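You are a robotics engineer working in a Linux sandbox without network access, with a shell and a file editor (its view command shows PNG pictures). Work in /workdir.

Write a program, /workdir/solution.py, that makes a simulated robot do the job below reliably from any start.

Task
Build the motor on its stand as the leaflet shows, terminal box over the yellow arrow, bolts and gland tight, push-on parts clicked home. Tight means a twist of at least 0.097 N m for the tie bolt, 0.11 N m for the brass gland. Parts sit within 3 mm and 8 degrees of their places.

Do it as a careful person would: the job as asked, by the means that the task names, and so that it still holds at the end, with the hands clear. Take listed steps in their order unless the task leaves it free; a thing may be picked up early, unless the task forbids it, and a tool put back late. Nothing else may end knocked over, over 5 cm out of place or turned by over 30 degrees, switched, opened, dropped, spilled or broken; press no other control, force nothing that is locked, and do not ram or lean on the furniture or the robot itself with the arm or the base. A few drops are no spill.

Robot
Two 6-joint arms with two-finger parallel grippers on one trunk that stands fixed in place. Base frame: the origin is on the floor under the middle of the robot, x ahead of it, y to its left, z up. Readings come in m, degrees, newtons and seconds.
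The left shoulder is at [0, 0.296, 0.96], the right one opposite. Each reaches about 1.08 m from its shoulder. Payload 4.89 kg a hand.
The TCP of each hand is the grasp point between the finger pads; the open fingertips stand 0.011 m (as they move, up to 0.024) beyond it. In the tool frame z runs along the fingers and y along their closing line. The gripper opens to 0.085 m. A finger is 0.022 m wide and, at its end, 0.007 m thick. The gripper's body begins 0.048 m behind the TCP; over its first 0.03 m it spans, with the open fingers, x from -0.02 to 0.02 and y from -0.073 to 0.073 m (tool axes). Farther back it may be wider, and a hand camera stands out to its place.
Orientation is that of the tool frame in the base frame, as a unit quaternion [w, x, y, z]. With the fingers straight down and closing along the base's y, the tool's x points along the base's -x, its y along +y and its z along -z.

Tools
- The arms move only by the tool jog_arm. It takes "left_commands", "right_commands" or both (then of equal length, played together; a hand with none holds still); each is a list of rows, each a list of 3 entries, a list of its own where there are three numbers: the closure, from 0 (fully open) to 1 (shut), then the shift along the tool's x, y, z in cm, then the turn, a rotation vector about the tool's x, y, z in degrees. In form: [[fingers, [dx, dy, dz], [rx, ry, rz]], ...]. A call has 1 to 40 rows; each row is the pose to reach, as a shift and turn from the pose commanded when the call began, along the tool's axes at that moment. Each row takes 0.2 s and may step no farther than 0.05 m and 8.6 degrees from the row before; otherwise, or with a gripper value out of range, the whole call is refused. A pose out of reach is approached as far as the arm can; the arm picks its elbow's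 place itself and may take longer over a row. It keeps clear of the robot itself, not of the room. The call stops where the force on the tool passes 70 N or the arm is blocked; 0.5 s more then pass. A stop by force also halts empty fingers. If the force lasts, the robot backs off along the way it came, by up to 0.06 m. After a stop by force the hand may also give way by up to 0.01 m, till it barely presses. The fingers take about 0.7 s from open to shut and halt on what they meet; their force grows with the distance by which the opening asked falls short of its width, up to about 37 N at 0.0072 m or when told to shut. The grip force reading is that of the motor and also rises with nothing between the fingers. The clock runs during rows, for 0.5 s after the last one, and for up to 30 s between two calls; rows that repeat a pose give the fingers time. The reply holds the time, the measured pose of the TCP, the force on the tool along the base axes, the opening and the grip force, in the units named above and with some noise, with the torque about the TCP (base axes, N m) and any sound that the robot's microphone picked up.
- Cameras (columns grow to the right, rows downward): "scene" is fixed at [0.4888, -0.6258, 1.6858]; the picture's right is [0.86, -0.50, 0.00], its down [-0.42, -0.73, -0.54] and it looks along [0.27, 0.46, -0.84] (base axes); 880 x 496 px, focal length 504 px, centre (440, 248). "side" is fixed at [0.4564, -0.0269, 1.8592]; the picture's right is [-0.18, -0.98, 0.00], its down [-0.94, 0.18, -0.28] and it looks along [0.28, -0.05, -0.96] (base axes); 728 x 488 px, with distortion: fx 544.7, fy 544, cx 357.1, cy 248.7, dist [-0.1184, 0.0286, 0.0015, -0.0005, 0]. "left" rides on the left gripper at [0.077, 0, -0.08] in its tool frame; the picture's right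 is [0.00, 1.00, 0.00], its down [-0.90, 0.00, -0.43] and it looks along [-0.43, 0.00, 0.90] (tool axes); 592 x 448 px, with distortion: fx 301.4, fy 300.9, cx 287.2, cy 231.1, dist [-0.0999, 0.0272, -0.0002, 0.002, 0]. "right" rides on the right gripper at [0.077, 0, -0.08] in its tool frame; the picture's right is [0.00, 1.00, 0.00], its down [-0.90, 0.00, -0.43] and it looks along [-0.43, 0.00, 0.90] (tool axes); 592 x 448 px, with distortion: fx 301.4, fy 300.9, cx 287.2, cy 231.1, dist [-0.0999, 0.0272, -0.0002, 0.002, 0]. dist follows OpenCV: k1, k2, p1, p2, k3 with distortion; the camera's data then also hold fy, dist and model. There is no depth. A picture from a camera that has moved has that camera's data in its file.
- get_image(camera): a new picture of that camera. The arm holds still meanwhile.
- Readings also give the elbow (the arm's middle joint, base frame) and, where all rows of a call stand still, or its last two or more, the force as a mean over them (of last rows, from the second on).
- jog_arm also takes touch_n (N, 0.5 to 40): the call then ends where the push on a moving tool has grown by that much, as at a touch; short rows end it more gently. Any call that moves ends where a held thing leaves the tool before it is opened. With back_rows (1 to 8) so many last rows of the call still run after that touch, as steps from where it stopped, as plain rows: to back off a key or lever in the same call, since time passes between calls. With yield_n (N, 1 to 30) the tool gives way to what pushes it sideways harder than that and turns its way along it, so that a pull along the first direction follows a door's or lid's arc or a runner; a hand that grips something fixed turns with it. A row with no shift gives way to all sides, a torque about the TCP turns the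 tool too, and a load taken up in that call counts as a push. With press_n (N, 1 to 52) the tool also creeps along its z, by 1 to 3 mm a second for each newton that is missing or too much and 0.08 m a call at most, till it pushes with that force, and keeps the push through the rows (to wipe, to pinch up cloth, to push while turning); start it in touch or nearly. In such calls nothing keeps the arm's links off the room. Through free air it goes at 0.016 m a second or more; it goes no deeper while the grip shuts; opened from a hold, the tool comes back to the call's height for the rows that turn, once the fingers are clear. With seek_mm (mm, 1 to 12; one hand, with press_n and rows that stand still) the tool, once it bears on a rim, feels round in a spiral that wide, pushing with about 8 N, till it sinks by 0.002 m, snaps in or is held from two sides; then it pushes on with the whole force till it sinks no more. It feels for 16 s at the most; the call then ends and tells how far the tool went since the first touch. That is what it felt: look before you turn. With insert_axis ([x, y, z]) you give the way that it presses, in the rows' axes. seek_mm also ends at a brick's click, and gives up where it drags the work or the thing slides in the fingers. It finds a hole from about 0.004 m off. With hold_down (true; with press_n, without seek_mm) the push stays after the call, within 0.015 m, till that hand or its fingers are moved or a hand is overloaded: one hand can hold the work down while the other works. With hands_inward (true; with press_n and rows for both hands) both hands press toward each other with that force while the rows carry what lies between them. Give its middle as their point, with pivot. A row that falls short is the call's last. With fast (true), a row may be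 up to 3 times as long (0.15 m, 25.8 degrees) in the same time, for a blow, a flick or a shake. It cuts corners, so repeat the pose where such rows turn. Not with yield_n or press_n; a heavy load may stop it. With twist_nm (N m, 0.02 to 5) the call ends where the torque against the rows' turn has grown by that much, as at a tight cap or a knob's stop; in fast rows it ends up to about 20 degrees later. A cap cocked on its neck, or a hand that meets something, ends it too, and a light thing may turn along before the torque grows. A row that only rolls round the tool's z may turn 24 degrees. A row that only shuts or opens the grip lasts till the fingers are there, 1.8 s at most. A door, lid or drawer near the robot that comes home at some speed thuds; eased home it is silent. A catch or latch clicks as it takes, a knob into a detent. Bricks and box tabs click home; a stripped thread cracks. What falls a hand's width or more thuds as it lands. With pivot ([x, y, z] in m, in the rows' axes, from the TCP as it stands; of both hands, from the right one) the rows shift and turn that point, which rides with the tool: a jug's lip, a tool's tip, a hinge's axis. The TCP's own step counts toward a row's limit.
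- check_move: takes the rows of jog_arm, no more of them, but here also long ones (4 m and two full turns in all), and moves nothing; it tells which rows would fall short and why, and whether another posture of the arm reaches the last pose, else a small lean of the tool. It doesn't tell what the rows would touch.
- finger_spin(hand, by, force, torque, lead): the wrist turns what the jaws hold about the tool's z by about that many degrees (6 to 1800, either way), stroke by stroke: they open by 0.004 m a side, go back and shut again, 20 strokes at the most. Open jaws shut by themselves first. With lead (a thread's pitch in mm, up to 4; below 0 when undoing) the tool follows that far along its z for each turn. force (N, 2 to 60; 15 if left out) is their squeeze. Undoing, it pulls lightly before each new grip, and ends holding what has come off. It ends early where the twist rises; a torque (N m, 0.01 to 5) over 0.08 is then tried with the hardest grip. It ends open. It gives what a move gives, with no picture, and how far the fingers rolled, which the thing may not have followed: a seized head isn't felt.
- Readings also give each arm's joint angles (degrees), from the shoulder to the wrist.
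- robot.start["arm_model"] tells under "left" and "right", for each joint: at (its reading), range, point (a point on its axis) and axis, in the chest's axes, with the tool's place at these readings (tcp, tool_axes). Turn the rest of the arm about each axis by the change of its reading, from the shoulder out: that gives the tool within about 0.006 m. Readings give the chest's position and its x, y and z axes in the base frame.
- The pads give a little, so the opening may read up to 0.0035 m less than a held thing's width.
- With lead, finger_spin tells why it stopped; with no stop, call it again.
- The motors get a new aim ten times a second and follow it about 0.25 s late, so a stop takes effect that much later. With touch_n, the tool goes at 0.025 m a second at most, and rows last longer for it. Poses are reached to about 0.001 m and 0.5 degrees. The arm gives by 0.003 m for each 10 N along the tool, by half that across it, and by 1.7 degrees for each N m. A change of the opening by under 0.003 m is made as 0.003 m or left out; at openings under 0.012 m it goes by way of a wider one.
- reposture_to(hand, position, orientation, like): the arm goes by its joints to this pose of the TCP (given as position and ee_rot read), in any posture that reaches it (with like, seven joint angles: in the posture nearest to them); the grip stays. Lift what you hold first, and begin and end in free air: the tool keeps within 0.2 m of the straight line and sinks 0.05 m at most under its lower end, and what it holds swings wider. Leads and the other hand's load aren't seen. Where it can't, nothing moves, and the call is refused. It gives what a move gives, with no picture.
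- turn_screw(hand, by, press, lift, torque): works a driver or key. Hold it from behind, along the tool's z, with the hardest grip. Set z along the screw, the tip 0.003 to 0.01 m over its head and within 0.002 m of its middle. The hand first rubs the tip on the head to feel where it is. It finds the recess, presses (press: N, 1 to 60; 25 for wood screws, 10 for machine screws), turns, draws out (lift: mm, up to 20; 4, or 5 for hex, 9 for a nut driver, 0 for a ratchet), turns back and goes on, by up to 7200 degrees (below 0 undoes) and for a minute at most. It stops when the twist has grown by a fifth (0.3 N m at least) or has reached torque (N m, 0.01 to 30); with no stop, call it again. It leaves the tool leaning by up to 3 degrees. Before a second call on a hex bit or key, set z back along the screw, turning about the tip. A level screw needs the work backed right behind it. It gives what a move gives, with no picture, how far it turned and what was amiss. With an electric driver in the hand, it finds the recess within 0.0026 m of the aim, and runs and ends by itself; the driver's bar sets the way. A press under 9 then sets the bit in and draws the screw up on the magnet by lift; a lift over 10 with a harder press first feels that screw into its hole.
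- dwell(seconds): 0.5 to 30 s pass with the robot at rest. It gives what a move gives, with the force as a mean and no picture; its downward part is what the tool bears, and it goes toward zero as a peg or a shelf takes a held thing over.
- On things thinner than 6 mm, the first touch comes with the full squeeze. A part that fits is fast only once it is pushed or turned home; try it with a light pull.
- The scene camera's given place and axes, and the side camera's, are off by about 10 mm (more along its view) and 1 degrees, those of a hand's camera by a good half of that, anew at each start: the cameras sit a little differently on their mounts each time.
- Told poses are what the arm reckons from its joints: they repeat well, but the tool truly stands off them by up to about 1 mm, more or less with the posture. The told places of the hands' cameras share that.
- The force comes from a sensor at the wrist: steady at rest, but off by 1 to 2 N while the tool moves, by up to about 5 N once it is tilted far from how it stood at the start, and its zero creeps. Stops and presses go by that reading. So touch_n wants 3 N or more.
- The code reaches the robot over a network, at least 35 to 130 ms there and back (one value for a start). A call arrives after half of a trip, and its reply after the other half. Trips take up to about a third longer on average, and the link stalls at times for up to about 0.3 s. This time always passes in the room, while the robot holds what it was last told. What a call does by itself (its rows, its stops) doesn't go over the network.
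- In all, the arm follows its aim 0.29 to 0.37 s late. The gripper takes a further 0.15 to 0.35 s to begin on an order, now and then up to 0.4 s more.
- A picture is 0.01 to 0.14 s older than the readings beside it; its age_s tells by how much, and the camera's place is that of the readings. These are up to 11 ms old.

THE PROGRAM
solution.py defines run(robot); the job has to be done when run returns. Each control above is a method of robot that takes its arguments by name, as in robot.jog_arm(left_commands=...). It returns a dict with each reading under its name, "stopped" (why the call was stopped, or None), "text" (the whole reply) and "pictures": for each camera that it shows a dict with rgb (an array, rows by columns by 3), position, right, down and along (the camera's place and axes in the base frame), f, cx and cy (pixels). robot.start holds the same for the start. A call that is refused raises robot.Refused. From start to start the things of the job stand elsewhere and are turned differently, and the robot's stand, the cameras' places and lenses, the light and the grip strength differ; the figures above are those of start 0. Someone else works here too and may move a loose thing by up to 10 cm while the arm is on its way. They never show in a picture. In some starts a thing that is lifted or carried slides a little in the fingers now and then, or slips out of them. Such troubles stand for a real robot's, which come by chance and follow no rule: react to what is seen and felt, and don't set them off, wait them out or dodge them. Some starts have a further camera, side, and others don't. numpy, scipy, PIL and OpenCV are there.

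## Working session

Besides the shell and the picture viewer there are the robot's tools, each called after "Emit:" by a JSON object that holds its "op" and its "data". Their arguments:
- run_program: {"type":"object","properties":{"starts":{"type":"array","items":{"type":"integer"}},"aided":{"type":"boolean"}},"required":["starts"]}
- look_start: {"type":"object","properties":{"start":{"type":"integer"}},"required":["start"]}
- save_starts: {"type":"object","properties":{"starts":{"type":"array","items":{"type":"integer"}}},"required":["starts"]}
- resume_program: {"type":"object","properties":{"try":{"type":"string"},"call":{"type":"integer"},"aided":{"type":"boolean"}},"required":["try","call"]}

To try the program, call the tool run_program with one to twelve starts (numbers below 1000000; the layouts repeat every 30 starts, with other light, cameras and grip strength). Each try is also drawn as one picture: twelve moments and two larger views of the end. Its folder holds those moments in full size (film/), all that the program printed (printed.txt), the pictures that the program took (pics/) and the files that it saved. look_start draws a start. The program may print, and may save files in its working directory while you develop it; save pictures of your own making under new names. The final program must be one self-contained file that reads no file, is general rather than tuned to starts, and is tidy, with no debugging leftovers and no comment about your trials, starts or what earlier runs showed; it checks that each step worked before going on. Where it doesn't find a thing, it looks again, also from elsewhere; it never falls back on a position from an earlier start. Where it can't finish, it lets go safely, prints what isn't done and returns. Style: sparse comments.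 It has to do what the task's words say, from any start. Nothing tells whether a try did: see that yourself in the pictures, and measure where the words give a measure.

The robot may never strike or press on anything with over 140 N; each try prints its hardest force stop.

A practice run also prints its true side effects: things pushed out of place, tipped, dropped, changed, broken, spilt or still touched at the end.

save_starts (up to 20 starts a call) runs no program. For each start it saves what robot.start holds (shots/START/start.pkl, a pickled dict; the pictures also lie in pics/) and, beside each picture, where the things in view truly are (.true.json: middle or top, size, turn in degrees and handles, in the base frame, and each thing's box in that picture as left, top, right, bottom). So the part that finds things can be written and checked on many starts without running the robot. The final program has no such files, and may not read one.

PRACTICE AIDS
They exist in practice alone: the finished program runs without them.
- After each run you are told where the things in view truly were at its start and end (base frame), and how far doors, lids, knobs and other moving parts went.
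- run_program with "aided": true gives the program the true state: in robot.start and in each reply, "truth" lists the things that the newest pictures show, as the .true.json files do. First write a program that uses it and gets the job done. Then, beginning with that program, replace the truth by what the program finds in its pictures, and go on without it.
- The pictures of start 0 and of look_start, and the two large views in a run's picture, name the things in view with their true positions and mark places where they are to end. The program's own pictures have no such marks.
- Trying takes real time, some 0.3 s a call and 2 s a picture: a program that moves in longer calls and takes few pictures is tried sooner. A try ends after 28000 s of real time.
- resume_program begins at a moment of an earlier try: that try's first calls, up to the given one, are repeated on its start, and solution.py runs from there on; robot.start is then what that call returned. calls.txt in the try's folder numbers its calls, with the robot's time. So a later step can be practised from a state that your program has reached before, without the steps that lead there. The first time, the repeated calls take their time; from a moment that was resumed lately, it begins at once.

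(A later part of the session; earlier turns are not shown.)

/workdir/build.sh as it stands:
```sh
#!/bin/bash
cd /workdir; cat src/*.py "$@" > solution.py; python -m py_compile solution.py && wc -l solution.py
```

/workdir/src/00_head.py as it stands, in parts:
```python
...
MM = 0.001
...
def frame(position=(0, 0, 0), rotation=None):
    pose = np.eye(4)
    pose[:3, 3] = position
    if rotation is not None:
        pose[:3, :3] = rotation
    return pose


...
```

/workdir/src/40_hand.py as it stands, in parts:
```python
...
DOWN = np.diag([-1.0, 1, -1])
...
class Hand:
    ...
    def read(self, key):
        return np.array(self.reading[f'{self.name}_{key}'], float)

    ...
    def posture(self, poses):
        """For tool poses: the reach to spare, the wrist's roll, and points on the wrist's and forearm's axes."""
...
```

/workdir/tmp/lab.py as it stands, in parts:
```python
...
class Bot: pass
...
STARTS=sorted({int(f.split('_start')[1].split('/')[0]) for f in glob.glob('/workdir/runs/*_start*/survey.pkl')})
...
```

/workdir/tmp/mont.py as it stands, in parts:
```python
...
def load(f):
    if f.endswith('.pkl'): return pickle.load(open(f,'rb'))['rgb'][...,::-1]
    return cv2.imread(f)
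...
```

View /workdir/runs/021_start9/film.png

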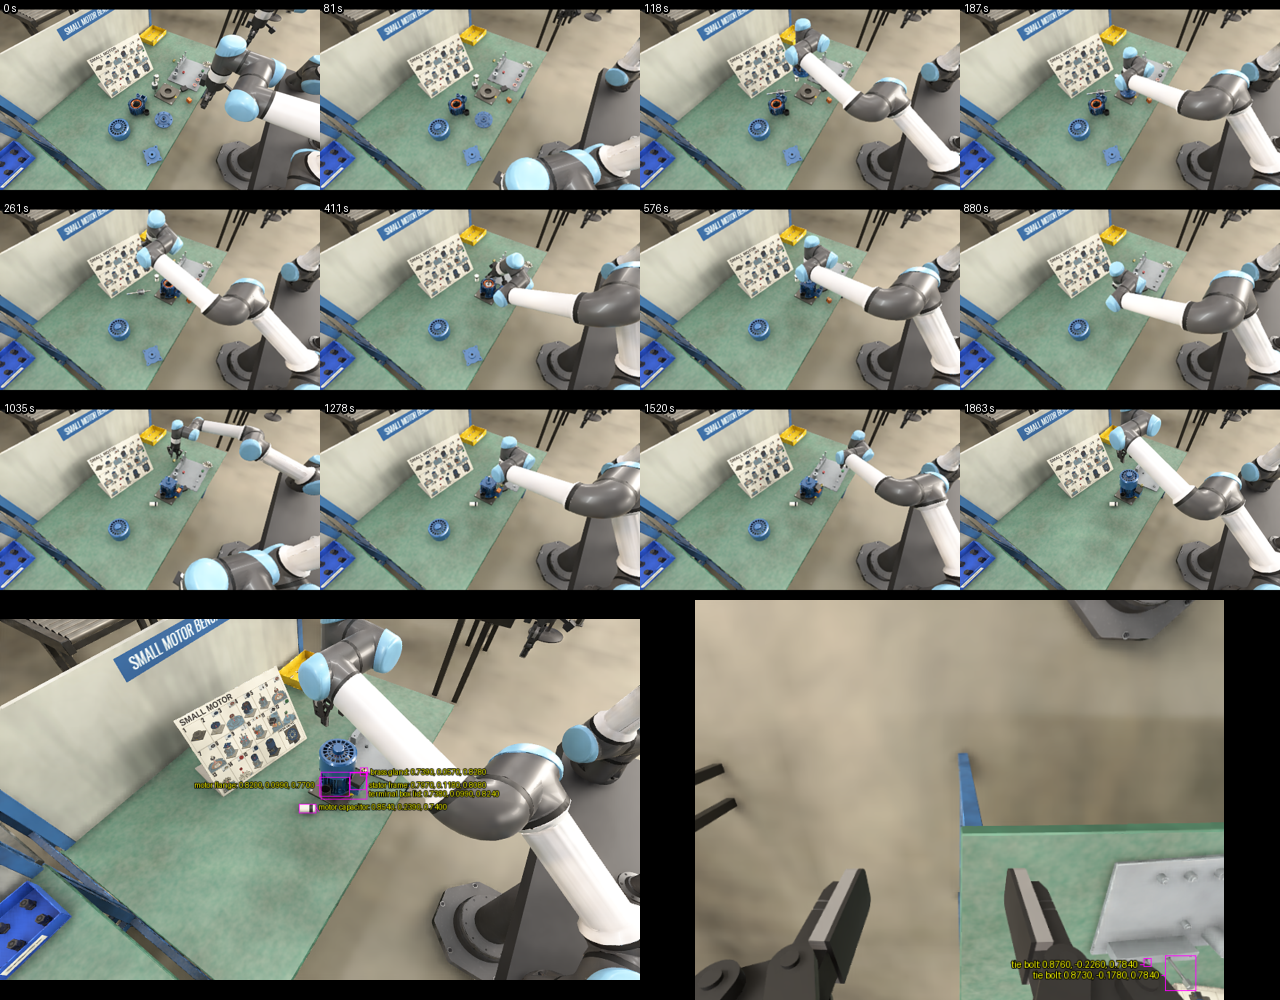

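```bash
cd /workdir && sed -n 26,75p runs/021_start9/log.txt | sed -E 's/  +/ /g; s/jog_arm //; s/, .insert_axis.: \[[^]]*\]//' | cut -c1-230; python - <<'E'
import cv2,numpy as np
ims=[cv2.imread(f'/workdir/runs/021_start9/film/{n}.png') for n in ('01_81s','02_118s')]
print(ims[0].shape)
cv2.imwrite('/workdir/tmp/a.png',np.hstack(ims))
E
```

```text
26 51s r 11 p [ 929.9 -399.8 1030. ] F [ 0.3 -0.5 0.7] o 85.2 g 0 
27 image right
 # saved 27
 # plan flange left 0.0 lean 0 42 8.0 direct
28 81s r 18 p [ 574.9 -561.9 1029.6] F [0.5 0.5 0.7] o 85.2 g 0 
29 83s r 8 p [ 449.7 -620.3 1030.8] F [ 1.1 -0.5 0.6] o 85.2 g 0 
30 87s l 16 p [804.6 311.4 874.9] F [-0.3 0.4 -0.2] o 57.2 g 0 
31 image left
32 89s l 6 p [727.6 292.6 834.4] F [-0.1 0.5 0.2] o 57.2 g 0 
33 image left
 # inspect flange 1.28 est-true [ 0.3 0. -0.8] tilt 0.2/0 yaw 30.0/-150.0 true [734. 299. 735.] [ 0. 20.]
 # plan flange left 0.0 lean 0 42 8.0 direct
34 91s l 5 p [735.1 299.1 787.6] F [-0.4 0.3 0.5] o 57.2 g 0 
35 94s l 9 p [734.4 298.6 788.4] F [-0.4 0.9 -0.3] o 57.2 g 0 
36 96s l 9 p [734.3 299. 788. ] F [-0.1 0.2 0.2] o 57.2 g 0 
37 99s l 9 p [734. 299.4 788.1] F [-0.3 0.1 0. ] o 57.2 g 0 
38 101s l 9 p [734.8 298.5 788. ] F [-0.5 0.4 0.2] o 57.2 g 0 
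39 105s l 13 {'touch_n': 7} p [733.9 298.8 758.4] F [-0.5 0.3 0.3] o 57.2 g 0 
40 107s l 1 p [733.6 299.1 758.5] F [-0.1 0.2 0. ] o 42.0 g 38 
41 108s l 2 p [733.6 299. 758.5] F [0.2 0.2 0. ] o 42.0 g 39 
42 110s l 6 p [733.2 299. 788. ] F [ 0. 0.4 -3. ] o 42.0 g 38 
43 112s l 4 p [733.3 299.1 796.9] F [-0.5 0.2 -3.5] o 42.0 g 38 
44 116s l 17 p [887.7 81.8 834.8] F [-0.3 0. -3. ] o 42.4 g 38 
45 image left
46 118s l 5 p [883.3 83.7 949.2] F [-0.2 0.2 -3.3] o 42.4 g 39 
47 120s l 10 p [818.9 100.4 826.6] F [-0.1 0.3 -2.4] o 42.4 g 39 
48 image left
49 image left
 # grip flange 0.46 0.53 [ 0.3 0. -0.2] est-true [-0.4 -0.9 0.1] tilt 1.2/8 yaw -1.2/177.0 true [820. 101. 802.] [56. 98.]
 # receiver stand 0.74 921.15 [ 0.6 -0. -0.4] no truth
50 123s l 9 p [820.4 100.6 806.5] F [-0.4 -0.2 -2.3] o 42.4 g 38 
51 126s l 9 p [819.4 100. 806.6] F [-0.3 0.2 -2.8] o 42.4 g 39 
52 128s l 9 p [820.1 101.1 806.4] F [-0.4 0.1 -2.7] o 42.4 g 39 
53 131s l 9 p [819.7 100.6 806.8] F [-0.5 -0.1 -2.9] o 42.4 g 39 
54 134s l 10 {'press_n': 7} p [820.2 99.7 798.6] F [ 0. -2.7 3.8] o 42.0 g 39 
 # foot at 39.1 tip at 50.7
55 136s l 7 {'press_n': 7} p [820.2 99.7 798.6] F [ 0.1 -2.8 3.8] o 42.0 g 39 
 # foot at 39.1 tip at 50.7
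56 139s l 5 {'press_n': 12, 'seek_mm': 3} p [819. 100.7 793.5] F [ 0.3 -0.7 -0.6] o 42.0 g 39 row 5 (left hand): it sank and bears again, or is held from two sides; the commanded pose is now the measured one the left tool went sin
 # foot at 34.0 tip at 45.6
57 141s l 6 {'press_n': 14} p [819.1 100.7 793.4] F [-3.7 1.3 11. ] o 42.0 g 38 
 # foot at 33.9 tip at 45.5
58 143s l 1 p [819. 100.7 793.4] F [ 0.3 -0.2 0.2] o 57.2 g 0 
59 144s l 2 p [819. 100.7 793.4] F [ 0.3 -0.3 0.2] o 57.2 g 0 
60 146s l 6 p [818.9 100.6 817. ] F [-0.1 0. -0.4] o 57.2 g 0 
 # saved 60
 # plan bearing left 3.2 lean 0 32 8.0 direct
61 149s l 9 p [743.5 -98.6 890.5] F [-0.3 0.2 0. ] o 48.4 g 0 
62 image left
63 151s l 6 p [673.3 -62.1 852.3] F [-0.1 -0.2 -0.2] o 48.4 g 0 
(400, 640, 3)
```

View /workdir/tmp/a.png

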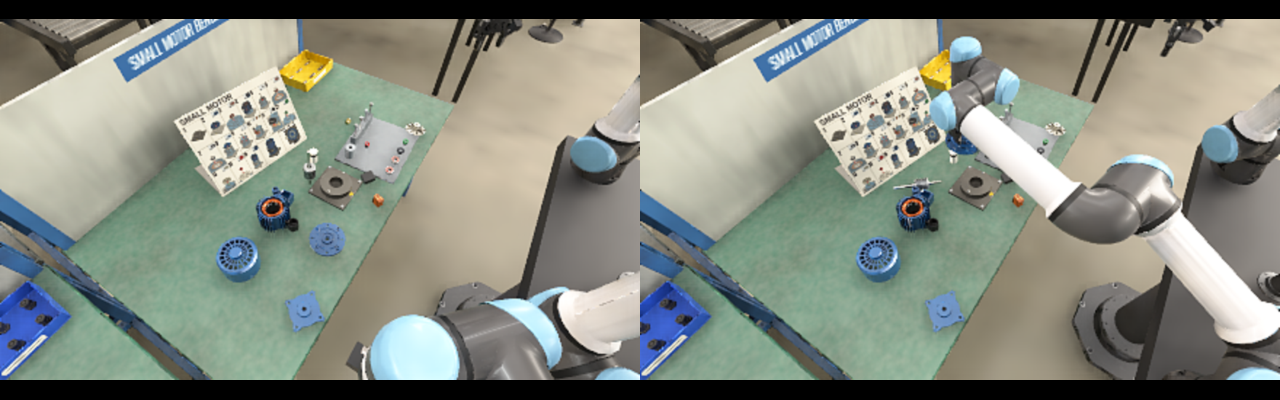

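```bash
cd /workdir && cat dev/e1.py; ls runs/003_start0/pics/*.png runs/004_start20/pics/*.png | xargs -n1 basename | tr '\n' ' '; ls pics start0/pics; cat runs/003_start0/solution.py | tail -30
```

```text
def run(robot):
    b=Bot(robot); L=b.L
    R=down(0,38.5)
    c0=np.array([1.06,0,0.727]); up=np.array([0.437,0,0.9]); n=np.array([-0.9,0,0.437])
    r=L.move([0.75,0.08,1.08],R); print(r['text']); print(r.keys())
    def look(y,h,dist):
        cam=c0+up*h+n*dist+np.array([0,y,0])
        tcp=cam-R@np.array([0.077,0,-0.08])
        r=L.move(tcp,R); print(tcp, L.p, r['stopped'])
        r=robot.get_image(camera='left'); print(r.keys())
    look(0.08,0.2,0.33)
    for h in (0.25,0.17):
        for y in (0.2,0.08,-0.05):
            look(y,h,0.16)
000_left.png 000_right.png 000_scene.png 000_side.png 003_left.png 006_left.png 008_left.png 010_left.png 012_left.png 014_left.png 017_left.png 000_left.png 000_right.png 000_scene.png 000_side.png 007_left.png 011_left.png 016_left.png 021_left.png 026_left.png 032_left.png 037_left.png 041_left.png 046_left.png 051_left.png 056_left.png 060_left.png 065_left.png 070_left.png 075_left.png 080_left.png 084_left.png 089_left.png 094_left.png 098_left.png 103_left.png 108_left.png 117_right.png 121_right.png 126_right.png 131_right.png 135_right.png 141_right.png 146_right.png 150_right.png 155_right.png 159_right.png 165_right.png 169_right.png 174_right.png 178_right.png 183_right.png 188_right.png 193_right.png 197_right.png 201_right.png 206_right.png 211_right.png 216_right.png 220_right.png 224_right.png 229_right.png 233_right.png 237_right.png 242_right.png 246_right.png 251_right.png 256_right.png pics:

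start0/pics:
000_left.json
000_left.png
000_right.json
000_right.png
000_scene.json
000_scene.png
000_side.json
000_side.png
    def move(s,p,R=None,step=0.045,astep=8.0,grip=None,**kw):
        while True:
            rows=s.rows(p,R,step,astep,grip)
            r=s.jog(rows[:40],**kw)
            if len(rows)<=40 or r['stopped']: return r
    def setgrip(s,g,n=1):
        s.grip=g
        return s.jog([[float(g),[0,0,0],[0,0,0]]]*n)
    def pic(s):
        r=s.bot.robot.get_image(camera=s.name)
        return r['pictures'][s.name]

class Bot:
    def __init__(s,robot):
        s.robot=robot; s.r=robot.start
        s.L=Arm(s,'left'); s.Rr=Arm(s,'right')
def run(robot):
    b=Bot(robot); L=b.L
    R=down(0,38.5)
    c0=np.array([1.06,0,0.727]); up=np.array([0.437,0,0.9]); n=np.array([-0.9,0,0.437])
    r=L.move([0.75,0.08,1.08],R); print(r['text']); print(r.keys())
    def look(y,h,dist):
        cam=c0+up*h+n*dist+np.array([0,y,0])
        tcp=cam-R@np.array([0.077,0,-0.08])
        r=L.move(tcp,R); print(tcp, L.p, r['stopped'])
        r=robot.get_image(camera='left'); print(r.keys())
    look(0.08,0.2,0.33)
    for h in (0.25,0.17):
        for y in (0.2,0.08,-0.05):
            look(y,h,0.16)
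```

```bash
cd /workdir && python - <<'E'
import cv2,numpy as np
ims=[cv2.resize(cv2.imread(f'/workdir/runs/003_start0/pics/{n}_left.png')[::-1,::-1][120:],None,fx=1.5,fy=1.5,interpolation=cv2.INTER_CUBIC) for n in ('008','010','014','012')]
cv2.imwrite('/workdir/tmp/a.png',np.vstack([np.hstack(ims[:2]),np.hstack(ims[2:])]))
E
```

```text
(no output)
```

View /workdir/tmp/a.png

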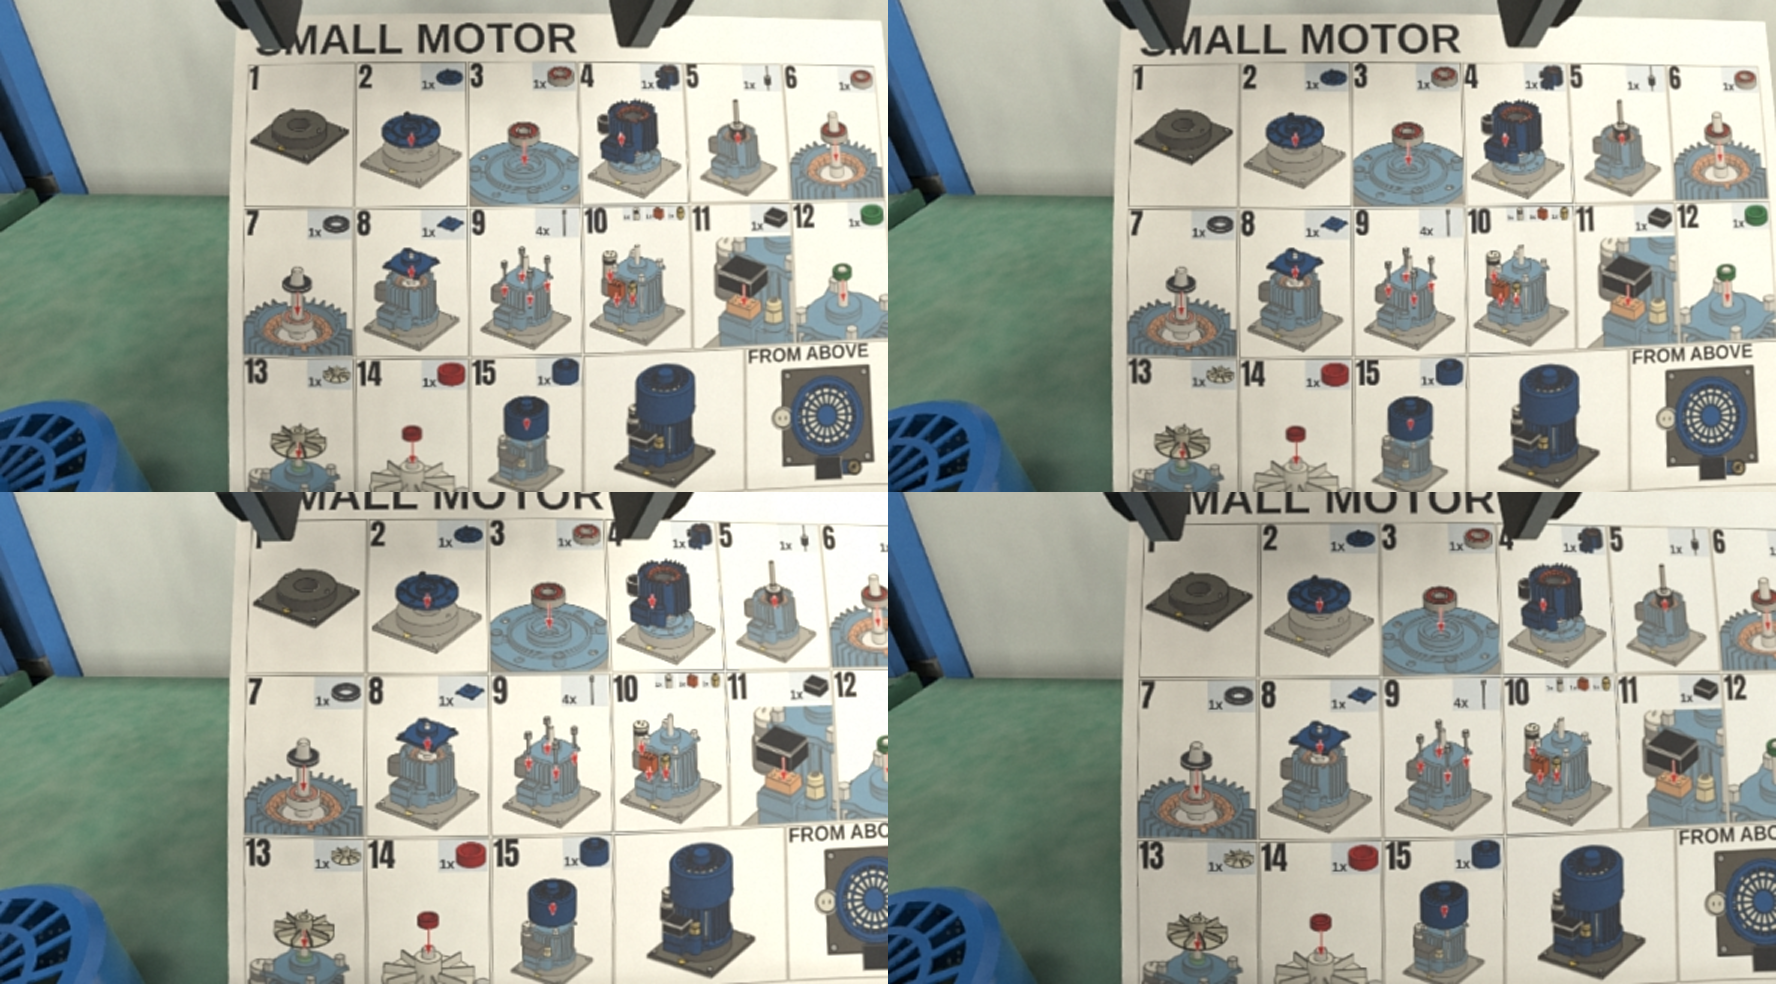

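```bash
cd /workdir && cat > tmp/r1.py <<'E'
exec(open('tmp/lab.py').read())
import pickle
worst=[]
for n in range(30):
    st=pickle.load(open(f'shots/{n}/start.pkl','rb')); b=Bot(); b.start=st
    h=Hand(b,'left')
    if n<4 or n==29: print(n,h.shoulder,h.upper,h.fore,h.link,h.length,h.offset,st['chest position'])
for x,y in ((0.88,0),(0.88,0.1),(0.88,0.2),(0.84,0),(0.8,0)):
    print(x,y,[round(h.posture(frame((x+dx,y+dy,z),DOWN))[0]/MM) for dx,dy,z in ((0.035,-0.035,0.885),(0.035,-0.035,0.98),(0,0,0.965),(0,0,1.0),(0,0,1.05))])
for n in STARTS:
    f=pickle.load(open(f'tmp/found{n}.pk','rb')); print(n,f['stand'][:2,3],end='; ')
print(np.__version__,cv2.__version__)
E
python tmp/r1.py; grep -n "heard" runs/0*/log.txt | cut -c1-260 | head -20; grep -n "left the tool" runs/0*/log.txt | cut -c1-260
```

```text
0 [0.0602 0.42   0.9601] 0.42497461056843605 0.3920302089947515 0.09997518965881358 0.24212084839490755 -0.13396964715562712 [0.0002, 0.0, 0.9601]
1 [0.06   0.4199 0.9599] 0.4249917234288423 0.39192710954997384 0.10005535674838818 0.24199585395010376 -0.13401949018471362 [-0.0001, -0.0001, 0.9599]
2 [0.06   0.4201 0.9599] 0.42499183300495585 0.3919100106757859 0.10005576952262069 0.24204423603758704 -0.1340641859610942 [-0.0001, 0.0001, 0.9599]
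3 [0.0602 0.42   0.96  ] 0.42495947861419753 0.39196960286094923 0.10005448914948244 0.24208159031673657 -0.13398804644718415 [0.0001, 0.0, 0.96]
29 [0.0601 0.42   0.96  ] 0.42503141815975465 0.3919450439279019 0.10007013090282818 0.24206029158794656 -0.13399891923104554 [-0.0, -0.0, 0.96]
0.88 0 [-58, -81, -31, -42, -60]
0.88 0.1 [-16, -40, 8, -3, -21]
0.88 0.2 [17, -8, 39, 27, 8]
0.84 0 [-23, -47, 3, -8, -27]
0.8 0 [11, -14, 37, 25, 6]
0 [0.8196 0.0003]; 1 [0.8198 0.0995]; 3 [0.82   0.2004]; 6 [0.8199 0.1012]; 8 [0.8196 0.1007]; 9 [0.8197 0.0999]; 11 [0.8197 0.0999]; 16 [0.8196 0.0994]; 19 [0.8694 0.1498]; 22 [0.819  0.2001]; 24 [0.8704 0.0996]; 25 [0.8196 0.0999]; 2.3.5 4.12.0
runs/012_start25/log.txt:17:95 194s jog_arm l 10  p [864.3  63.6 853.9] F [-0.1 -0.5  0.1] o 9.1 g 2 row 8 (left hand): the held thing left the tool; the commanded pose is now the measured one heard: thud
runs/021_start9/log.txt:997:792 1852s jog_arm l 8 {'press_n': 30, 'insert_axis': [0.01, -0.0, 1.0]} p [820.1  99.2 962.4] F [-3.3  0.5 31. ] o 0.0 g 29  heard: snap
runs/012_start25/log.txt:17:95 194s jog_arm l 10  p [864.3  63.6 853.9] F [-0.1 -0.5  0.1] o 9.1 g 2 row 8 (left hand): the held thing left the tool; the commanded pose is now the measured one heard: thud
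runs/015_start17/log.txt:17:107 226s jog_arm l 13  p [840.  298.1 858.3] F [-0.2  0.3 -0.2] o 0.0 g 30 row 7 (left hand): the held thing left the tool; the commanded pose is now the measured one 
runs/019_start17/log.txt:16:106 224s jog_arm l 6  p [898.9 380.6 830.9] F [-0.2 -0.3  0.2] o 0.0 g 29 row 6 (left hand): the held thing left the tool; the commanded pose is now the measured one 
```

```bash
cd /workdir && cat dev/survey.py && ./build.sh dev/survey.py && python - <<'E'
import pickle
st=pickle.load(open('/workdir/shots/0/start.pkl','rb'))
print(st['arm_model']['left']['range'], st.keys())
E
```

```text
import pickle, os, time
def run(robot):
    out = {'start': {k: v for k, v in robot.start.items() if k != 'pictures'}, 'views': []}
    hands = [Hand(robot, n) for n in ('left', 'right')]
    def travel(hand, goal):
        a = hand.pose
        r = hand.jog(list(hand.arc(a, goal)) + [goal])
        if r or apart(hand.pose, goal)[0] > 0.003: print(hand.name, r, apart(hand.pose, goal))
    def park(hand): travel(hand, frame((0.45, 0.62 * hand.side, 1.03), DOWN))
    park(hands[1])
    for hand in hands:
        for x, y, yaw, pitch in ((0.8, 0.54, -70, 0), (0.78, 0.4, 0, 0), (0.76, 0.12, -10, 0), (0.8, 0.02, 70, 0), (0.9, 0.12, 135, 12), (0.93, 0.4, 160, 15)):
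            travel(hand, frame((x, y * hand.side, 1.03), turn(Y, -pitch) @ turn(Z, yaw * hand.side) @ DOWN))
            r = robot.get_image(camera=hand.name)
            out['views'].append((hand.name, r['pictures'][hand.name], {k: v for k, v in hand.reading.items() if k != 'pictures'}, r.get('truth')))
        if hand.name == 'left': park(hand)
    pickle.dump(out, open('survey.pkl', 'wb'))
1372 solution.py
[[-170.0, 170.0], [-95.0, 112.0], [0.0, 0.0], [2.0, 164.0], [-66.0, 273.0], [-170.0, 170.0], [-175.0, 175.0]] dict_keys(['stopped', 'text', 't', 'left_position', 'left_ee_rot', 'left_force', 'left_wrist_torque', 'left_opening', 'left_grip_force', 'left_joint angles', 'left_elbow', 'right_position', 'right_ee_rot', 'right_force', 'right_wrist_torque', 'right_opening', 'right_grip_force', 'right_joint angles', 'right_elbow', 'chest position', 'chest axes', 'pictures', 'arm_model'])
```

Emit:
{"op": "run_program", "data": {"starts": [2,4,5,7,10,12,13,14,15], "aided": true}}

```text
start 2: the program ran to its end; ended at 199 s after 40 calls; force stops 0; side effects: none; picture: runs/022_start2/film.png
truly, at the start (base frame, m): motor flange middle [0.814, 0.276, 0.735], turned -21.0 degrees; stator frame middle [1.004, 0.255, 0.765], turned 80.0 degrees; rear shield middle [0.721, 0.441, 0.738], turned -104.0 degrees; small rotor middle [0.778, 0.056, 0.813], turned -155.0 degrees; sealed bearing middle [0.727, -0.095, 0.752], turned -91.0 degrees; sealed bearing middle [0.726, -0.155, 0.752], turned -91.0 degrees; preload washer middle [0.726, -0.215, 0.749], turned -91.0 degrees; shaft seal middle [0.725, -0.27, 0.751], turned -91.0 degrees; motor capacitor middle [0.704, 0.04, 0.753], turned -129.0 degrees; terminal block middle [0.729, -0.314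, 0.752], turned -92.0 degrees; tie bolt middle [0.911, -0.177, 0.784], turned -91.0 degrees; tie bolt middle [0.911, -0.225, 0.784], turned -91.0 degrees; tie bolt middle [0.91, -0.273, 0.784], turned -91.0 degrees; tie bolt middle [0.909, -0.321, 0.784], turned -91.0 degrees; brass gland middle [0.844, -0.08, 0.745], turned 179.0 degrees; terminal box lid middle [0.699, -0.428, 0.736], turned 152.0 degrees
truly, at the end (base frame, m): motor flange middle [0.814, 0.276, 0.735], turned -21.0 degrees; stator frame middle [1.004, 0.255, 0.765], turned 80.0 degrees; rear shield middle [0.721, 0.441, 0.738], turned -104.0 degrees; small rotor middle [0.778, 0.056, 0.813], turned -155.0 degrees; sealed bearing middle [0.727, -0.095, 0.752], turned -91.0 degrees; sealed bearing middle [0.726, -0.155, 0.752], turned -91.0 degrees; preload washer middle [0.726, -0.215, 0.749], turned -91.0 degrees; shaft seal middle [0.725, -0.27, 0.751], turned -91.0 degrees; motor capacitor middle [0.704, 0.04, 0.753], turned -129.0 degrees; terminal block middle [0.729, -0.314, 0.752], turned -92.0 degrees; tie bolt middle [0.911, -0.177, 0.784], turned -91.0 degrees; tie bolt middle [0.911, -0.225, 0.784], turned -91.0 degrees; tie bolt middle [0.91, -0.273, 0.784], turned -91.0 degrees; tie bolt middle [0.909, -0.321, 0.784], turned -91.0 degrees; brass gland middle [0.844, -0.08, 0.745], turned 179.0 degrees; terminal box lid middle [0.699, -0.428, 0.736], turned 152.0 degrees

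start 4: the program ran to its end; ended at 198 s after 40 calls; force stops 0; side effects: none; picture: runs/022_start4/film.png
truly, at the start (base frame, m): motor flange middle [0.726, 0.199, 0.735], turned 127.0 degrees; stator frame middle [0.948, 0.147, 0.765], turned -5.0 degrees; rear shield middle [0.685, 0.39, 0.738], turned -132.0 degrees; small rotor middle [0.698, -0.009, 0.813], turned -180.0 degrees; sealed bearing middle [0.694, -0.155, 0.752], turned -90.0 degrees; sealed bearing middle [0.695, -0.215, 0.752], turned -90.0 degrees; preload washer middle [0.695, -0.275, 0.749], turned -90.0 degrees; shaft seal middle [0.695, -0.33, 0.751], turned -90.0 degrees; motor capacitor middle [0.967, -0.485, 0.753], turned 173.0 degrees; terminal block middle [0.677, -0.462, 0.742], turned 159.0 degrees; tie bolt middle [0.88, -0.234, 0.784], turned -90.0 degrees; tie bolt middle [0.88, -0.282, 0.784], turned -90.0 degrees; tie bolt middle [0.88, -0.33, 0.784], turned -90.0 degrees; tie bolt middle [0.88, -0.378, 0.784], turned -90.0 degrees; brass gland middle [0.646, -0.281, 0.738], turned -96.0 degrees; terminal box lid middle [1.01, -0.304, 0.736], turned -48.0 degrees
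truly, at the end (base frame, m): motor flange middle [0.726, 0.199, 0.735], turned 127.0 degrees; stator frame middle [0.948, 0.147, 0.765], turned -5.0 degrees; rear shield middle [0.685, 0.39, 0.738], turned -132.0 degrees; small rotor middle [0.698, -0.009, 0.813], turned -180.0 degrees; sealed bearing middle [0.694, -0.155, 0.752], turned -90.0 degrees; sealed bearing middle [0.695, -0.215, 0.752], turned -90.0 degrees; preload washer middle [0.695, -0.275, 0.749], turned -90.0 degrees; shaft seal middle [0.695, -0.33, 0.751], turned -90.0 degrees; motor capacitor middle [0.967, -0.485, 0.753], turned 173.0 degrees; terminal block middle [0.677, -0.462, 0.742], turned 159.0 degrees; tie bolt middle [0.88, -0.234, 0.784], turned -90.0 degrees; tie bolt middle [0.88, -0.282, 0.784], turned -90.0 degrees; tie bolt middle [0.88, -0.33, 0.784], turned -90.0 degrees; tie bolt middle [0.88, -0.378, 0.784], turned -90.0 degrees; brass gland middle [0.646, -0.281, 0.738], turned -96.0 degrees; terminal box lid middle [1.01, -0.304, 0.736], turned -48.0 degrees

start 5: the program ran to its end; ended at 197 s after 40 calls; force stops 0; side effects: none; picture: runs/022_start5/film.png
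truly, at the start (base frame, m): motor flange middle [0.744, 0.393, 0.735], turned 17.0 degrees; stator frame middle [0.948, 0.322, 0.765], turned -32.0 degrees; rear shield middle [0.713, 0.556, 0.738], turned -5.0 degrees; small rotor middle [0.971, 0.108, 0.747], turned 47.0 degrees; sealed bearing middle [0.685, 0.04, 0.752], turned -90.0 degrees; sealed bearing middle [0.685, -0.02, 0.752], turned -90.0 degrees; preload washer middle [0.685, -0.08, 0.749], turned -90.0 degrees; shaft seal middle [0.685, -0.135, 0.751], turned -90.0 degrees; motor capacitor middle [0.789, 0.071, 0.763], turned -22.0 degrees; terminal block middle [0.684, 0.145, 0.742], turned 87.0 degrees; tie bolt middle [0.87, -0.04, 0.784], turned -90.0 degrees; tie bolt middle [0.87, -0.088, 0.784], turned -90.0 degrees; tie bolt middle [0.87, -0.136, 0.784], turned -90.0 degrees; tie bolt middle [0.87, -0.184, 0.784], turned -90.0 degrees; brass gland middle [0.921, -0.068, 0.735], turned -54.0 degrees; terminal box lid middle [1.03, -0.137, 0.736], turned 75.0 degrees
truly, at the end (base frame, m): motor flange middle [0.744, 0.393, 0.735], turned 17.0 degrees; stator frame middle [0.948, 0.322, 0.765], turned -32.0 degrees; rear shield middle [0.713, 0.556, 0.738], turned -5.0 degrees; small rotor middle [0.971, 0.108, 0.747], turned 47.0 degrees; sealed bearing middle [0.685, 0.04, 0.752], turned -90.0 degrees; sealed bearing middle [0.685, -0.02, 0.752], turned -90.0 degrees; preload washer middle [0.685, -0.08, 0.749], turned -90.0 degrees; shaft seal middle [0.685, -0.135, 0.751], turned -90.0 degrees; motor capacitor middle [0.789, 0.071, 0.763], turned -22.0 degrees; terminal block middle [0.684, 0.145, 0.742], turned 87.0 degrees; tie bolt middle [0.87, -0.04, 0.784], turned -90.0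 degrees; tie bolt middle [0.87, -0.088, 0.784], turned -90.0 degrees; tie bolt middle [0.87, -0.136, 0.784], turned -90.0 degrees; tie bolt middle [0.87, -0.184, 0.784], turned -90.0 degrees; brass gland middle [0.921, -0.068, 0.735], turned -54.0 degrees; terminal box lid middle [1.03, -0.137, 0.736], turned 75.0 degrees

start 7: the program ran to its end; ended at 193 s after 40 calls; force stops 0; side effects: none; picture: runs/022_start7/film.png
truly, at the start (base frame, m): motor flange middle [0.681, 0.113, 0.735], turned -148.0 degrees; stator frame middle [0.924, 0.282, 0.765], turned 162.0 degrees; rear shield middle [0.703, 0.308, 0.738], turned -22.0 degrees; small rotor middle [0.968, -0.038, 0.813], turned 9.0 degrees; sealed bearing middle [0.669, -0.045, 0.752], turned -88.0 degrees; sealed bearing middle [0.671, -0.105, 0.752], turned -88.0 degrees; preload washer middle [0.674, -0.165, 0.749], turned -88.0 degrees; shaft seal middle [0.676, -0.219, 0.751], turned -88.0 degrees; motor capacitor middle [0.721, -0.179, 0.763], turned 162.0 degrees; terminal block middle [0.629, -0.379, 0.742], turned 156.0 degrees; tie bolt middle [0.857, -0.117, 0.784], turned -88.0 degrees; tie bolt middle [0.859, -0.165, 0.784], turned -88.0 degrees; tie bolt middle [0.861, -0.213, 0.784], turned -88.0 degrees; tie bolt middle [0.863, -0.261, 0.784], turned -88.0 degrees; brass gland middle [0.927, -0.114, 0.735], turned 172.0 degrees; terminal box lid middle [0.797, -0.406, 0.736], turned 128.0 degrees
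truly, at the end (base frame, m): motor flange middle [0.681, 0.113, 0.735], turned -148.0 degrees; stator frame middle [0.924, 0.282, 0.765], turned 162.0 degrees; rear shield middle [0.703, 0.308, 0.738], turned -22.0 degrees; small rotor middle [0.968, -0.038, 0.813], turned 9.0 degrees; sealed bearing middle [0.669, -0.045, 0.752], turned -88.0 degrees; sealed bearing middle [0.671, -0.105, 0.752], turned -88.0 degrees; preload washer middle [0.674, -0.165, 0.749], turned -88.0 degrees; shaft seal middle [0.676, -0.219, 0.751], turned -88.0 degrees; motor capacitor middle [0.721, -0.179, 0.763], turned 162.0 degrees; terminal block middle [0.629, -0.379, 0.742], turned 156.0 degrees; tie bolt middle [0.857, -0.117, 0.784], turned -88.0 degrees; tie bolt middle [0.859, -0.165, 0.784], turned -88.0 degrees; tie bolt middle [0.861, -0.213, 0.784], turned -88.0 degrees; tie bolt middle [0.863, -0.261, 0.784], turned -88.0 degrees; brass gland middle [0.927, -0.114, 0.735], turned 172.0 degrees; terminal box lid middle [0.797, -0.406, 0.736], turned 128.0 degrees

start 10: the program ran to its end; ended at 196 s after 40 calls; force stops 0; side effects: none; picture: runs/022_start10/film.png
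truly, at the start (base frame, m): motor flange middle [0.669, 0.178, 0.735], turned -97.0 degrees; stator frame middle [0.954, 0.302, 0.765], turned -25.0 degrees; rear shield middle [0.744, 0.397, 0.738], turned -25.0 degrees; small rotor middle [0.749, -0.081, 0.757], turned 132.0 degrees; sealed bearing middle [0.685, 0.04, 0.752], turned -90.0 degrees; sealed bearing middle [0.685, -0.02, 0.752], turned -90.0 degrees; preload washer middle [0.685, -0.08, 0.749], turned -90.0 degrees; shaft seal middle [0.685, -0.135, 0.751], turned -90.0 degrees; motor capacitor middle [0.626, -0.174, 0.753], turned -50.0 degrees; terminal block middle [0.749, 0.036, 0.752], turned 93.0 degrees; tie bolt middle [0.87, -0.04, 0.784], turned -90.0 degrees; tie bolt middle [0.87, -0.088, 0.784], turned -90.0 degrees; tie bolt middle [0.87, -0.136, 0.784], turned -90.0 degrees; tie bolt middle [0.87, -0.184, 0.784], turned -90.0 degrees; brass gland middle [0.673, -0.281, 0.735], turned 118.0 degrees; terminal box lid middle [0.974, 0.07, 0.736], turned -74.0 degrees
truly, at the end (base frame, m): motor flange middle [0.669, 0.178, 0.735], turned -97.0 degrees; stator frame middle [0.954, 0.302, 0.765], turned -25.0 degrees; rear shield middle [0.744, 0.397, 0.738], turned -25.0 degrees; small rotor middle [0.749, -0.081, 0.757], turned 132.0 degrees; sealed bearing middle [0.685, 0.04, 0.752], turned -90.0 degrees; sealed bearing middle [0.685, -0.02, 0.752], turned -90.0 degrees; preload washer middle [0.685, -0.08, 0.749], turned -90.0 degrees; shaft seal middle [0.685, -0.135, 0.751], turned -90.0 degrees; motor capacitor middle [0.626, -0.174, 0.753], turned -50.0 degrees; terminal block middle [0.749, 0.036, 0.752], turned 93.0 degrees; tie bolt middle [0.87, -0.04, 0.784],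 turned -90.0 degrees; tie bolt middle [0.87, -0.088, 0.784], turned -90.0 degrees; tie bolt middle [0.87, -0.136, 0.784], turned -90.0 degrees; tie bolt middle [0.87, -0.184, 0.784], turned -90.0 degrees; brass gland middle [0.673, -0.281, 0.735], turned 118.0 degrees; terminal box lid middle [0.974, 0.07, 0.736], turned -74.0 degrees

start 12: the program ran to its end; ended at 194 s after 40 calls; force stops 0; side effects: none; picture: runs/022_start12/film.png
truly, at the start (base frame, m): motor flange middle [0.689, 0.236, 0.735], turned -33.0 degrees; stator frame middle [0.883, 0.298, 0.765], turned 77.0 degrees; rear shield middle [0.74, 0.562, 0.738], turned 30.0 degrees; small rotor middle [0.912, 0.143, 0.813], turned -140.0 degrees; sealed bearing middle [0.674, -0.049, 0.752], turned -90.0 degrees; sealed bearing middle [0.675, -0.109, 0.752], turned -90.0 degrees; preload washer middle [0.675, -0.169, 0.749], turned -90.0 degrees; shaft seal middle [0.675, -0.224, 0.751], turned -90.0 degrees; motor capacitor middle [0.936, -0.166, 0.753], turned -164.0 degrees; terminal block middle [0.681, 0.098, 0.742], turned -80.0 degrees; tie bolt middle [0.86, -0.128, 0.784], turned -90.0 degrees; tie bolt middle [0.86, -0.176, 0.784], turned -90.0 degrees; tie bolt middle [0.861, -0.224, 0.784], turned -90.0 degrees; tie bolt middle [0.861, -0.272, 0.784], turned -90.0 degrees; brass gland middle [0.625, -0.253, 0.735], turned 25.0 degrees; terminal box lid middle [0.824, -0.381, 0.736], turned 65.0 degrees
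truly, at the end (base frame, m): motor flange middle [0.689, 0.236, 0.735], turned -33.0 degrees; stator frame middle [0.883, 0.298, 0.765], turned 77.0 degrees; rear shield middle [0.74, 0.562, 0.738], turned 30.0 degrees; small rotor middle [0.912, 0.143, 0.813], turned -140.0 degrees; sealed bearing middle [0.674, -0.049, 0.752], turned -90.0 degrees; sealed bearing middle [0.675, -0.109, 0.752], turned -90.0 degrees; preload washer middle [0.675, -0.169, 0.749], turned -90.0 degrees; shaft seal middle [0.675, -0.224, 0.751], turned -90.0 degrees; motor capacitor middle [0.936, -0.166, 0.753], turned -164.0 degrees; terminal block middle [0.681, 0.098, 0.742], turned -80.0 degrees; tie bolt middle [0.86, -0.128, 0.784], turned -90.0 degrees; tie bolt middle [0.86, -0.176, 0.784], turned -90.0 degrees; tie bolt middle [0.861, -0.224, 0.784], turned -90.0 degrees; tie bolt middle [0.861, -0.272, 0.784], turned -90.0 degrees; brass gland middle [0.625, -0.253, 0.735], turned 25.0 degrees; terminal box lid middle [0.824, -0.381, 0.736], turned 65.0 degrees

start 13: the program ran to its end; ended at 194 s after 40 calls; force stops 0; side effects: none; picture: runs/022_start13/film.png
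truly, at the start (base frame, m): motor flange middle [0.701, 0.248, 0.735], turned 109.0 degrees; stator frame middle [0.926, 0.236, 0.765], turned 120.0 degrees; rear shield middle [0.693, 0.462, 0.738], turned 76.0 degrees; small rotor middle [0.702, -0.278, 0.757], turned -93.0 degrees; sealed bearing middle [0.658, -0.057, 0.752], turned -91.0 degrees; sealed bearing middle [0.657, -0.117, 0.752], turned -91.0 degrees; preload washer middle [0.656, -0.177, 0.749], turned -91.0 degrees; shaft seal middle [0.656, -0.232, 0.751], turned -91.0 degrees; motor capacitor middle [0.766, -0.228, 0.763], turned -66.0 degrees; terminal block middle [0.917, -0.063, 0.742], turned -155.0 degrees; tie bolt middle [0.842, -0.139, 0.784], turned -91.0 degrees; tie bolt middle [0.841, -0.187, 0.784], turned -91.0 degrees; tie bolt middle [0.841, -0.235, 0.784], turned -91.0 degrees; tie bolt middle [0.84, -0.283, 0.784], turned -91.0 degrees; brass gland middle [0.723, -0.124, 0.745], turned 30.0 degrees; terminal box lid middle [1.08, -0.241, 0.736], turned -64.0 degrees
truly, at the end (base frame, m): motor flange middle [0.701, 0.248, 0.735], turned 109.0 degrees; stator frame middle [0.926, 0.236, 0.765], turned 120.0 degrees; rear shield middle [0.693, 0.462, 0.738], turned 76.0 degrees; small rotor middle [0.702, -0.278, 0.757], turned -93.0 degrees; sealed bearing middle [0.658, -0.057, 0.752], turned -91.0 degrees; sealed bearing middle [0.657, -0.117, 0.752], turned -91.0 degrees; preload washer middle [0.656, -0.177, 0.749], turned -91.0 degrees; shaft seal middle [0.656, -0.232, 0.751], turned -91.0 degrees; motor capacitor middle [0.766, -0.228, 0.763], turned -66.0 degrees; terminal block middle [0.917, -0.063, 0.742], turned -155.0 degrees; tie bolt middle [0.842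, -0.139, 0.784], turned -91.0 degrees; tie bolt middle [0.841, -0.187, 0.784], turned -91.0 degrees; tie bolt middle [0.841, -0.235, 0.784], turned -91.0 degrees; tie bolt middle [0.84, -0.283, 0.784], turned -91.0 degrees; brass gland middle [0.723, -0.124, 0.745], turned 30.0 degrees; terminal box lid middle [1.08, -0.241, 0.736], turned -64.0 degrees

start 14: the program ran to its end; ended at 196 s after 40 calls; force stops 0; side effects: none; picture: runs/022_start14/film.png
truly, at the start (base frame, m): motor flange middle [0.788, 0.313, 0.735], turned -92.0 degrees; stator frame middle [0.993, 0.344, 0.765], turned 174.0 degrees; rear shield middle [0.759, 0.497, 0.738], turned 151.0 degrees; small rotor middle [0.769, -0.031, 0.757], turned -167.0 degrees; sealed bearing middle [0.706, -0.012, 0.752], turned -85.0 degrees; sealed bearing middle [0.711, -0.072, 0.752], turned -85.0 degrees; preload washer middle [0.716, -0.132, 0.749], turned -85.0 degrees; shaft seal middle [0.72, -0.187, 0.751], turned -85.0 degrees; motor capacitor middle [1.008, 0.001, 0.753], turned -31.0 degrees; terminal block middle [1.054, 0.069, 0.742], turned 146.0 degrees; tie bolt middle [0.897, -0.076, 0.784], turned -85.0 degrees; tie bolt middle [0.901, -0.124, 0.784], turned -85.0 degrees; tie bolt middle [0.905, -0.172, 0.784], turned -85.0 degrees; tie bolt middle [0.909, -0.22, 0.784], turned -85.0 degrees; brass gland middle [0.81, -0.184, 0.745], turned -116.0 degrees; terminal box lid middle [0.719, 0.103, 0.736], turned -69.0 degrees
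truly, at the end (base frame, m): motor flange middle [0.788, 0.313, 0.735], turned -92.0 degrees; stator frame middle [0.993, 0.344, 0.765], turned 174.0 degrees; rear shield middle [0.759, 0.497, 0.738], turned 151.0 degrees; small rotor middle [0.769, -0.031, 0.757], turned -167.0 degrees; sealed bearing middle [0.706, -0.012, 0.752], turned -85.0 degrees; sealed bearing middle [0.711, -0.072, 0.752], turned -85.0 degrees; preload washer middle [0.716, -0.132, 0.749], turned -85.0 degrees; shaft seal middle [0.72, -0.187, 0.751], turned -85.0 degrees; motor capacitor middle [1.008, 0.001, 0.753], turned -31.0 degrees; terminal block middle [1.054, 0.069, 0.742], turned 146.0 degrees; tie bolt middle [0.897, -0.076, 0.784], turned -85.0 degrees; tie bolt middle [0.901, -0.124, 0.784], turned -85.0 degrees; tie bolt middle [0.905, -0.172, 0.784], turned -85.0 degrees; tie bolt middle [0.909, -0.22, 0.784], turned -85.0 degrees; brass gland middle [0.81, -0.184, 0.745], turned -116.0 degrees; terminal box lid middle [0.719, 0.103, 0.736], turned -69.0 degrees

start 15: the program ran to its end; ended at 193 s after 40 calls; force stops 0; side effects: none; picture: runs/022_start15/film.png
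truly, at the start (base frame, m): motor flange middle [0.731, 0.142, 0.735], turned 163.0 degrees; stator frame middle [0.916, 0.289, 0.765], turned 8.0 degrees; rear shield middle [0.753, 0.292, 0.738], turned -8.0 degrees; small rotor middle [0.823, -0.236, 0.757], turned 126.0 degrees; sealed bearing middle [0.735, -0.06, 0.752], turned -90.0 degrees; sealed bearing middle [0.735, -0.12, 0.752], turned -90.0 degrees; preload washer middle [0.735, -0.18, 0.749], turned -90.0 degrees; shaft seal middle [0.735, -0.235, 0.751], turned -90.0 degrees; motor capacitor middle [0.862, 0.004, 0.753], turned 122.0 degrees; terminal block middle [0.666, -0.213, 0.742], turned 100.0 degrees; tie bolt middle [0.92, -0.14, 0.784], turned -90.0 degrees; tie bolt middle [0.92, -0.188, 0.784], turned -90.0 degrees; tie bolt middle [0.92, -0.236, 0.784], turned -90.0 degrees; tie bolt middle [0.92, -0.284, 0.784], turned -90.0 degrees; brass gland middle [0.996, -0.256, 0.735], turned -32.0 degrees; terminal box lid middle [1.044, -0.063, 0.736], turned 4.0 degrees
truly, at the end (base frame, m): motor flange middle [0.731, 0.142, 0.735], turned 163.0 degrees; stator frame middle [0.916, 0.289, 0.765], turned 8.0 degrees; rear shield middle [0.753, 0.292, 0.738], turned -8.0 degrees; small rotor middle [0.823, -0.236, 0.757], turned 126.0 degrees; sealed bearing middle [0.735, -0.06, 0.752], turned -90.0 degrees; sealed bearing middle [0.735, -0.12, 0.752], turned -90.0 degrees; preload washer middle [0.735, -0.18, 0.749], turned -90.0 degrees; shaft seal middle [0.735, -0.235, 0.751], turned -90.0 degrees; motor capacitor middle [0.862, 0.004, 0.753], turned 122.0 degrees; terminal block middle [0.666, -0.213, 0.742], turned 100.0 degrees; tie bolt middle [0.92, -0.14, 0.784], turned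 -90.0 degrees; tie bolt middle [0.92, -0.188, 0.784], turned -90.0 degrees; tie bolt middle [0.92, -0.236, 0.784], turned -90.0 degrees; tie bolt middle [0.92, -0.284, 0.784], turned -90.0 degrees; brass gland middle [0.996, -0.256, 0.735], turned -32.0 degrees; terminal box lid middle [1.044, -0.063, 0.736], turned 4.0 degrees
```

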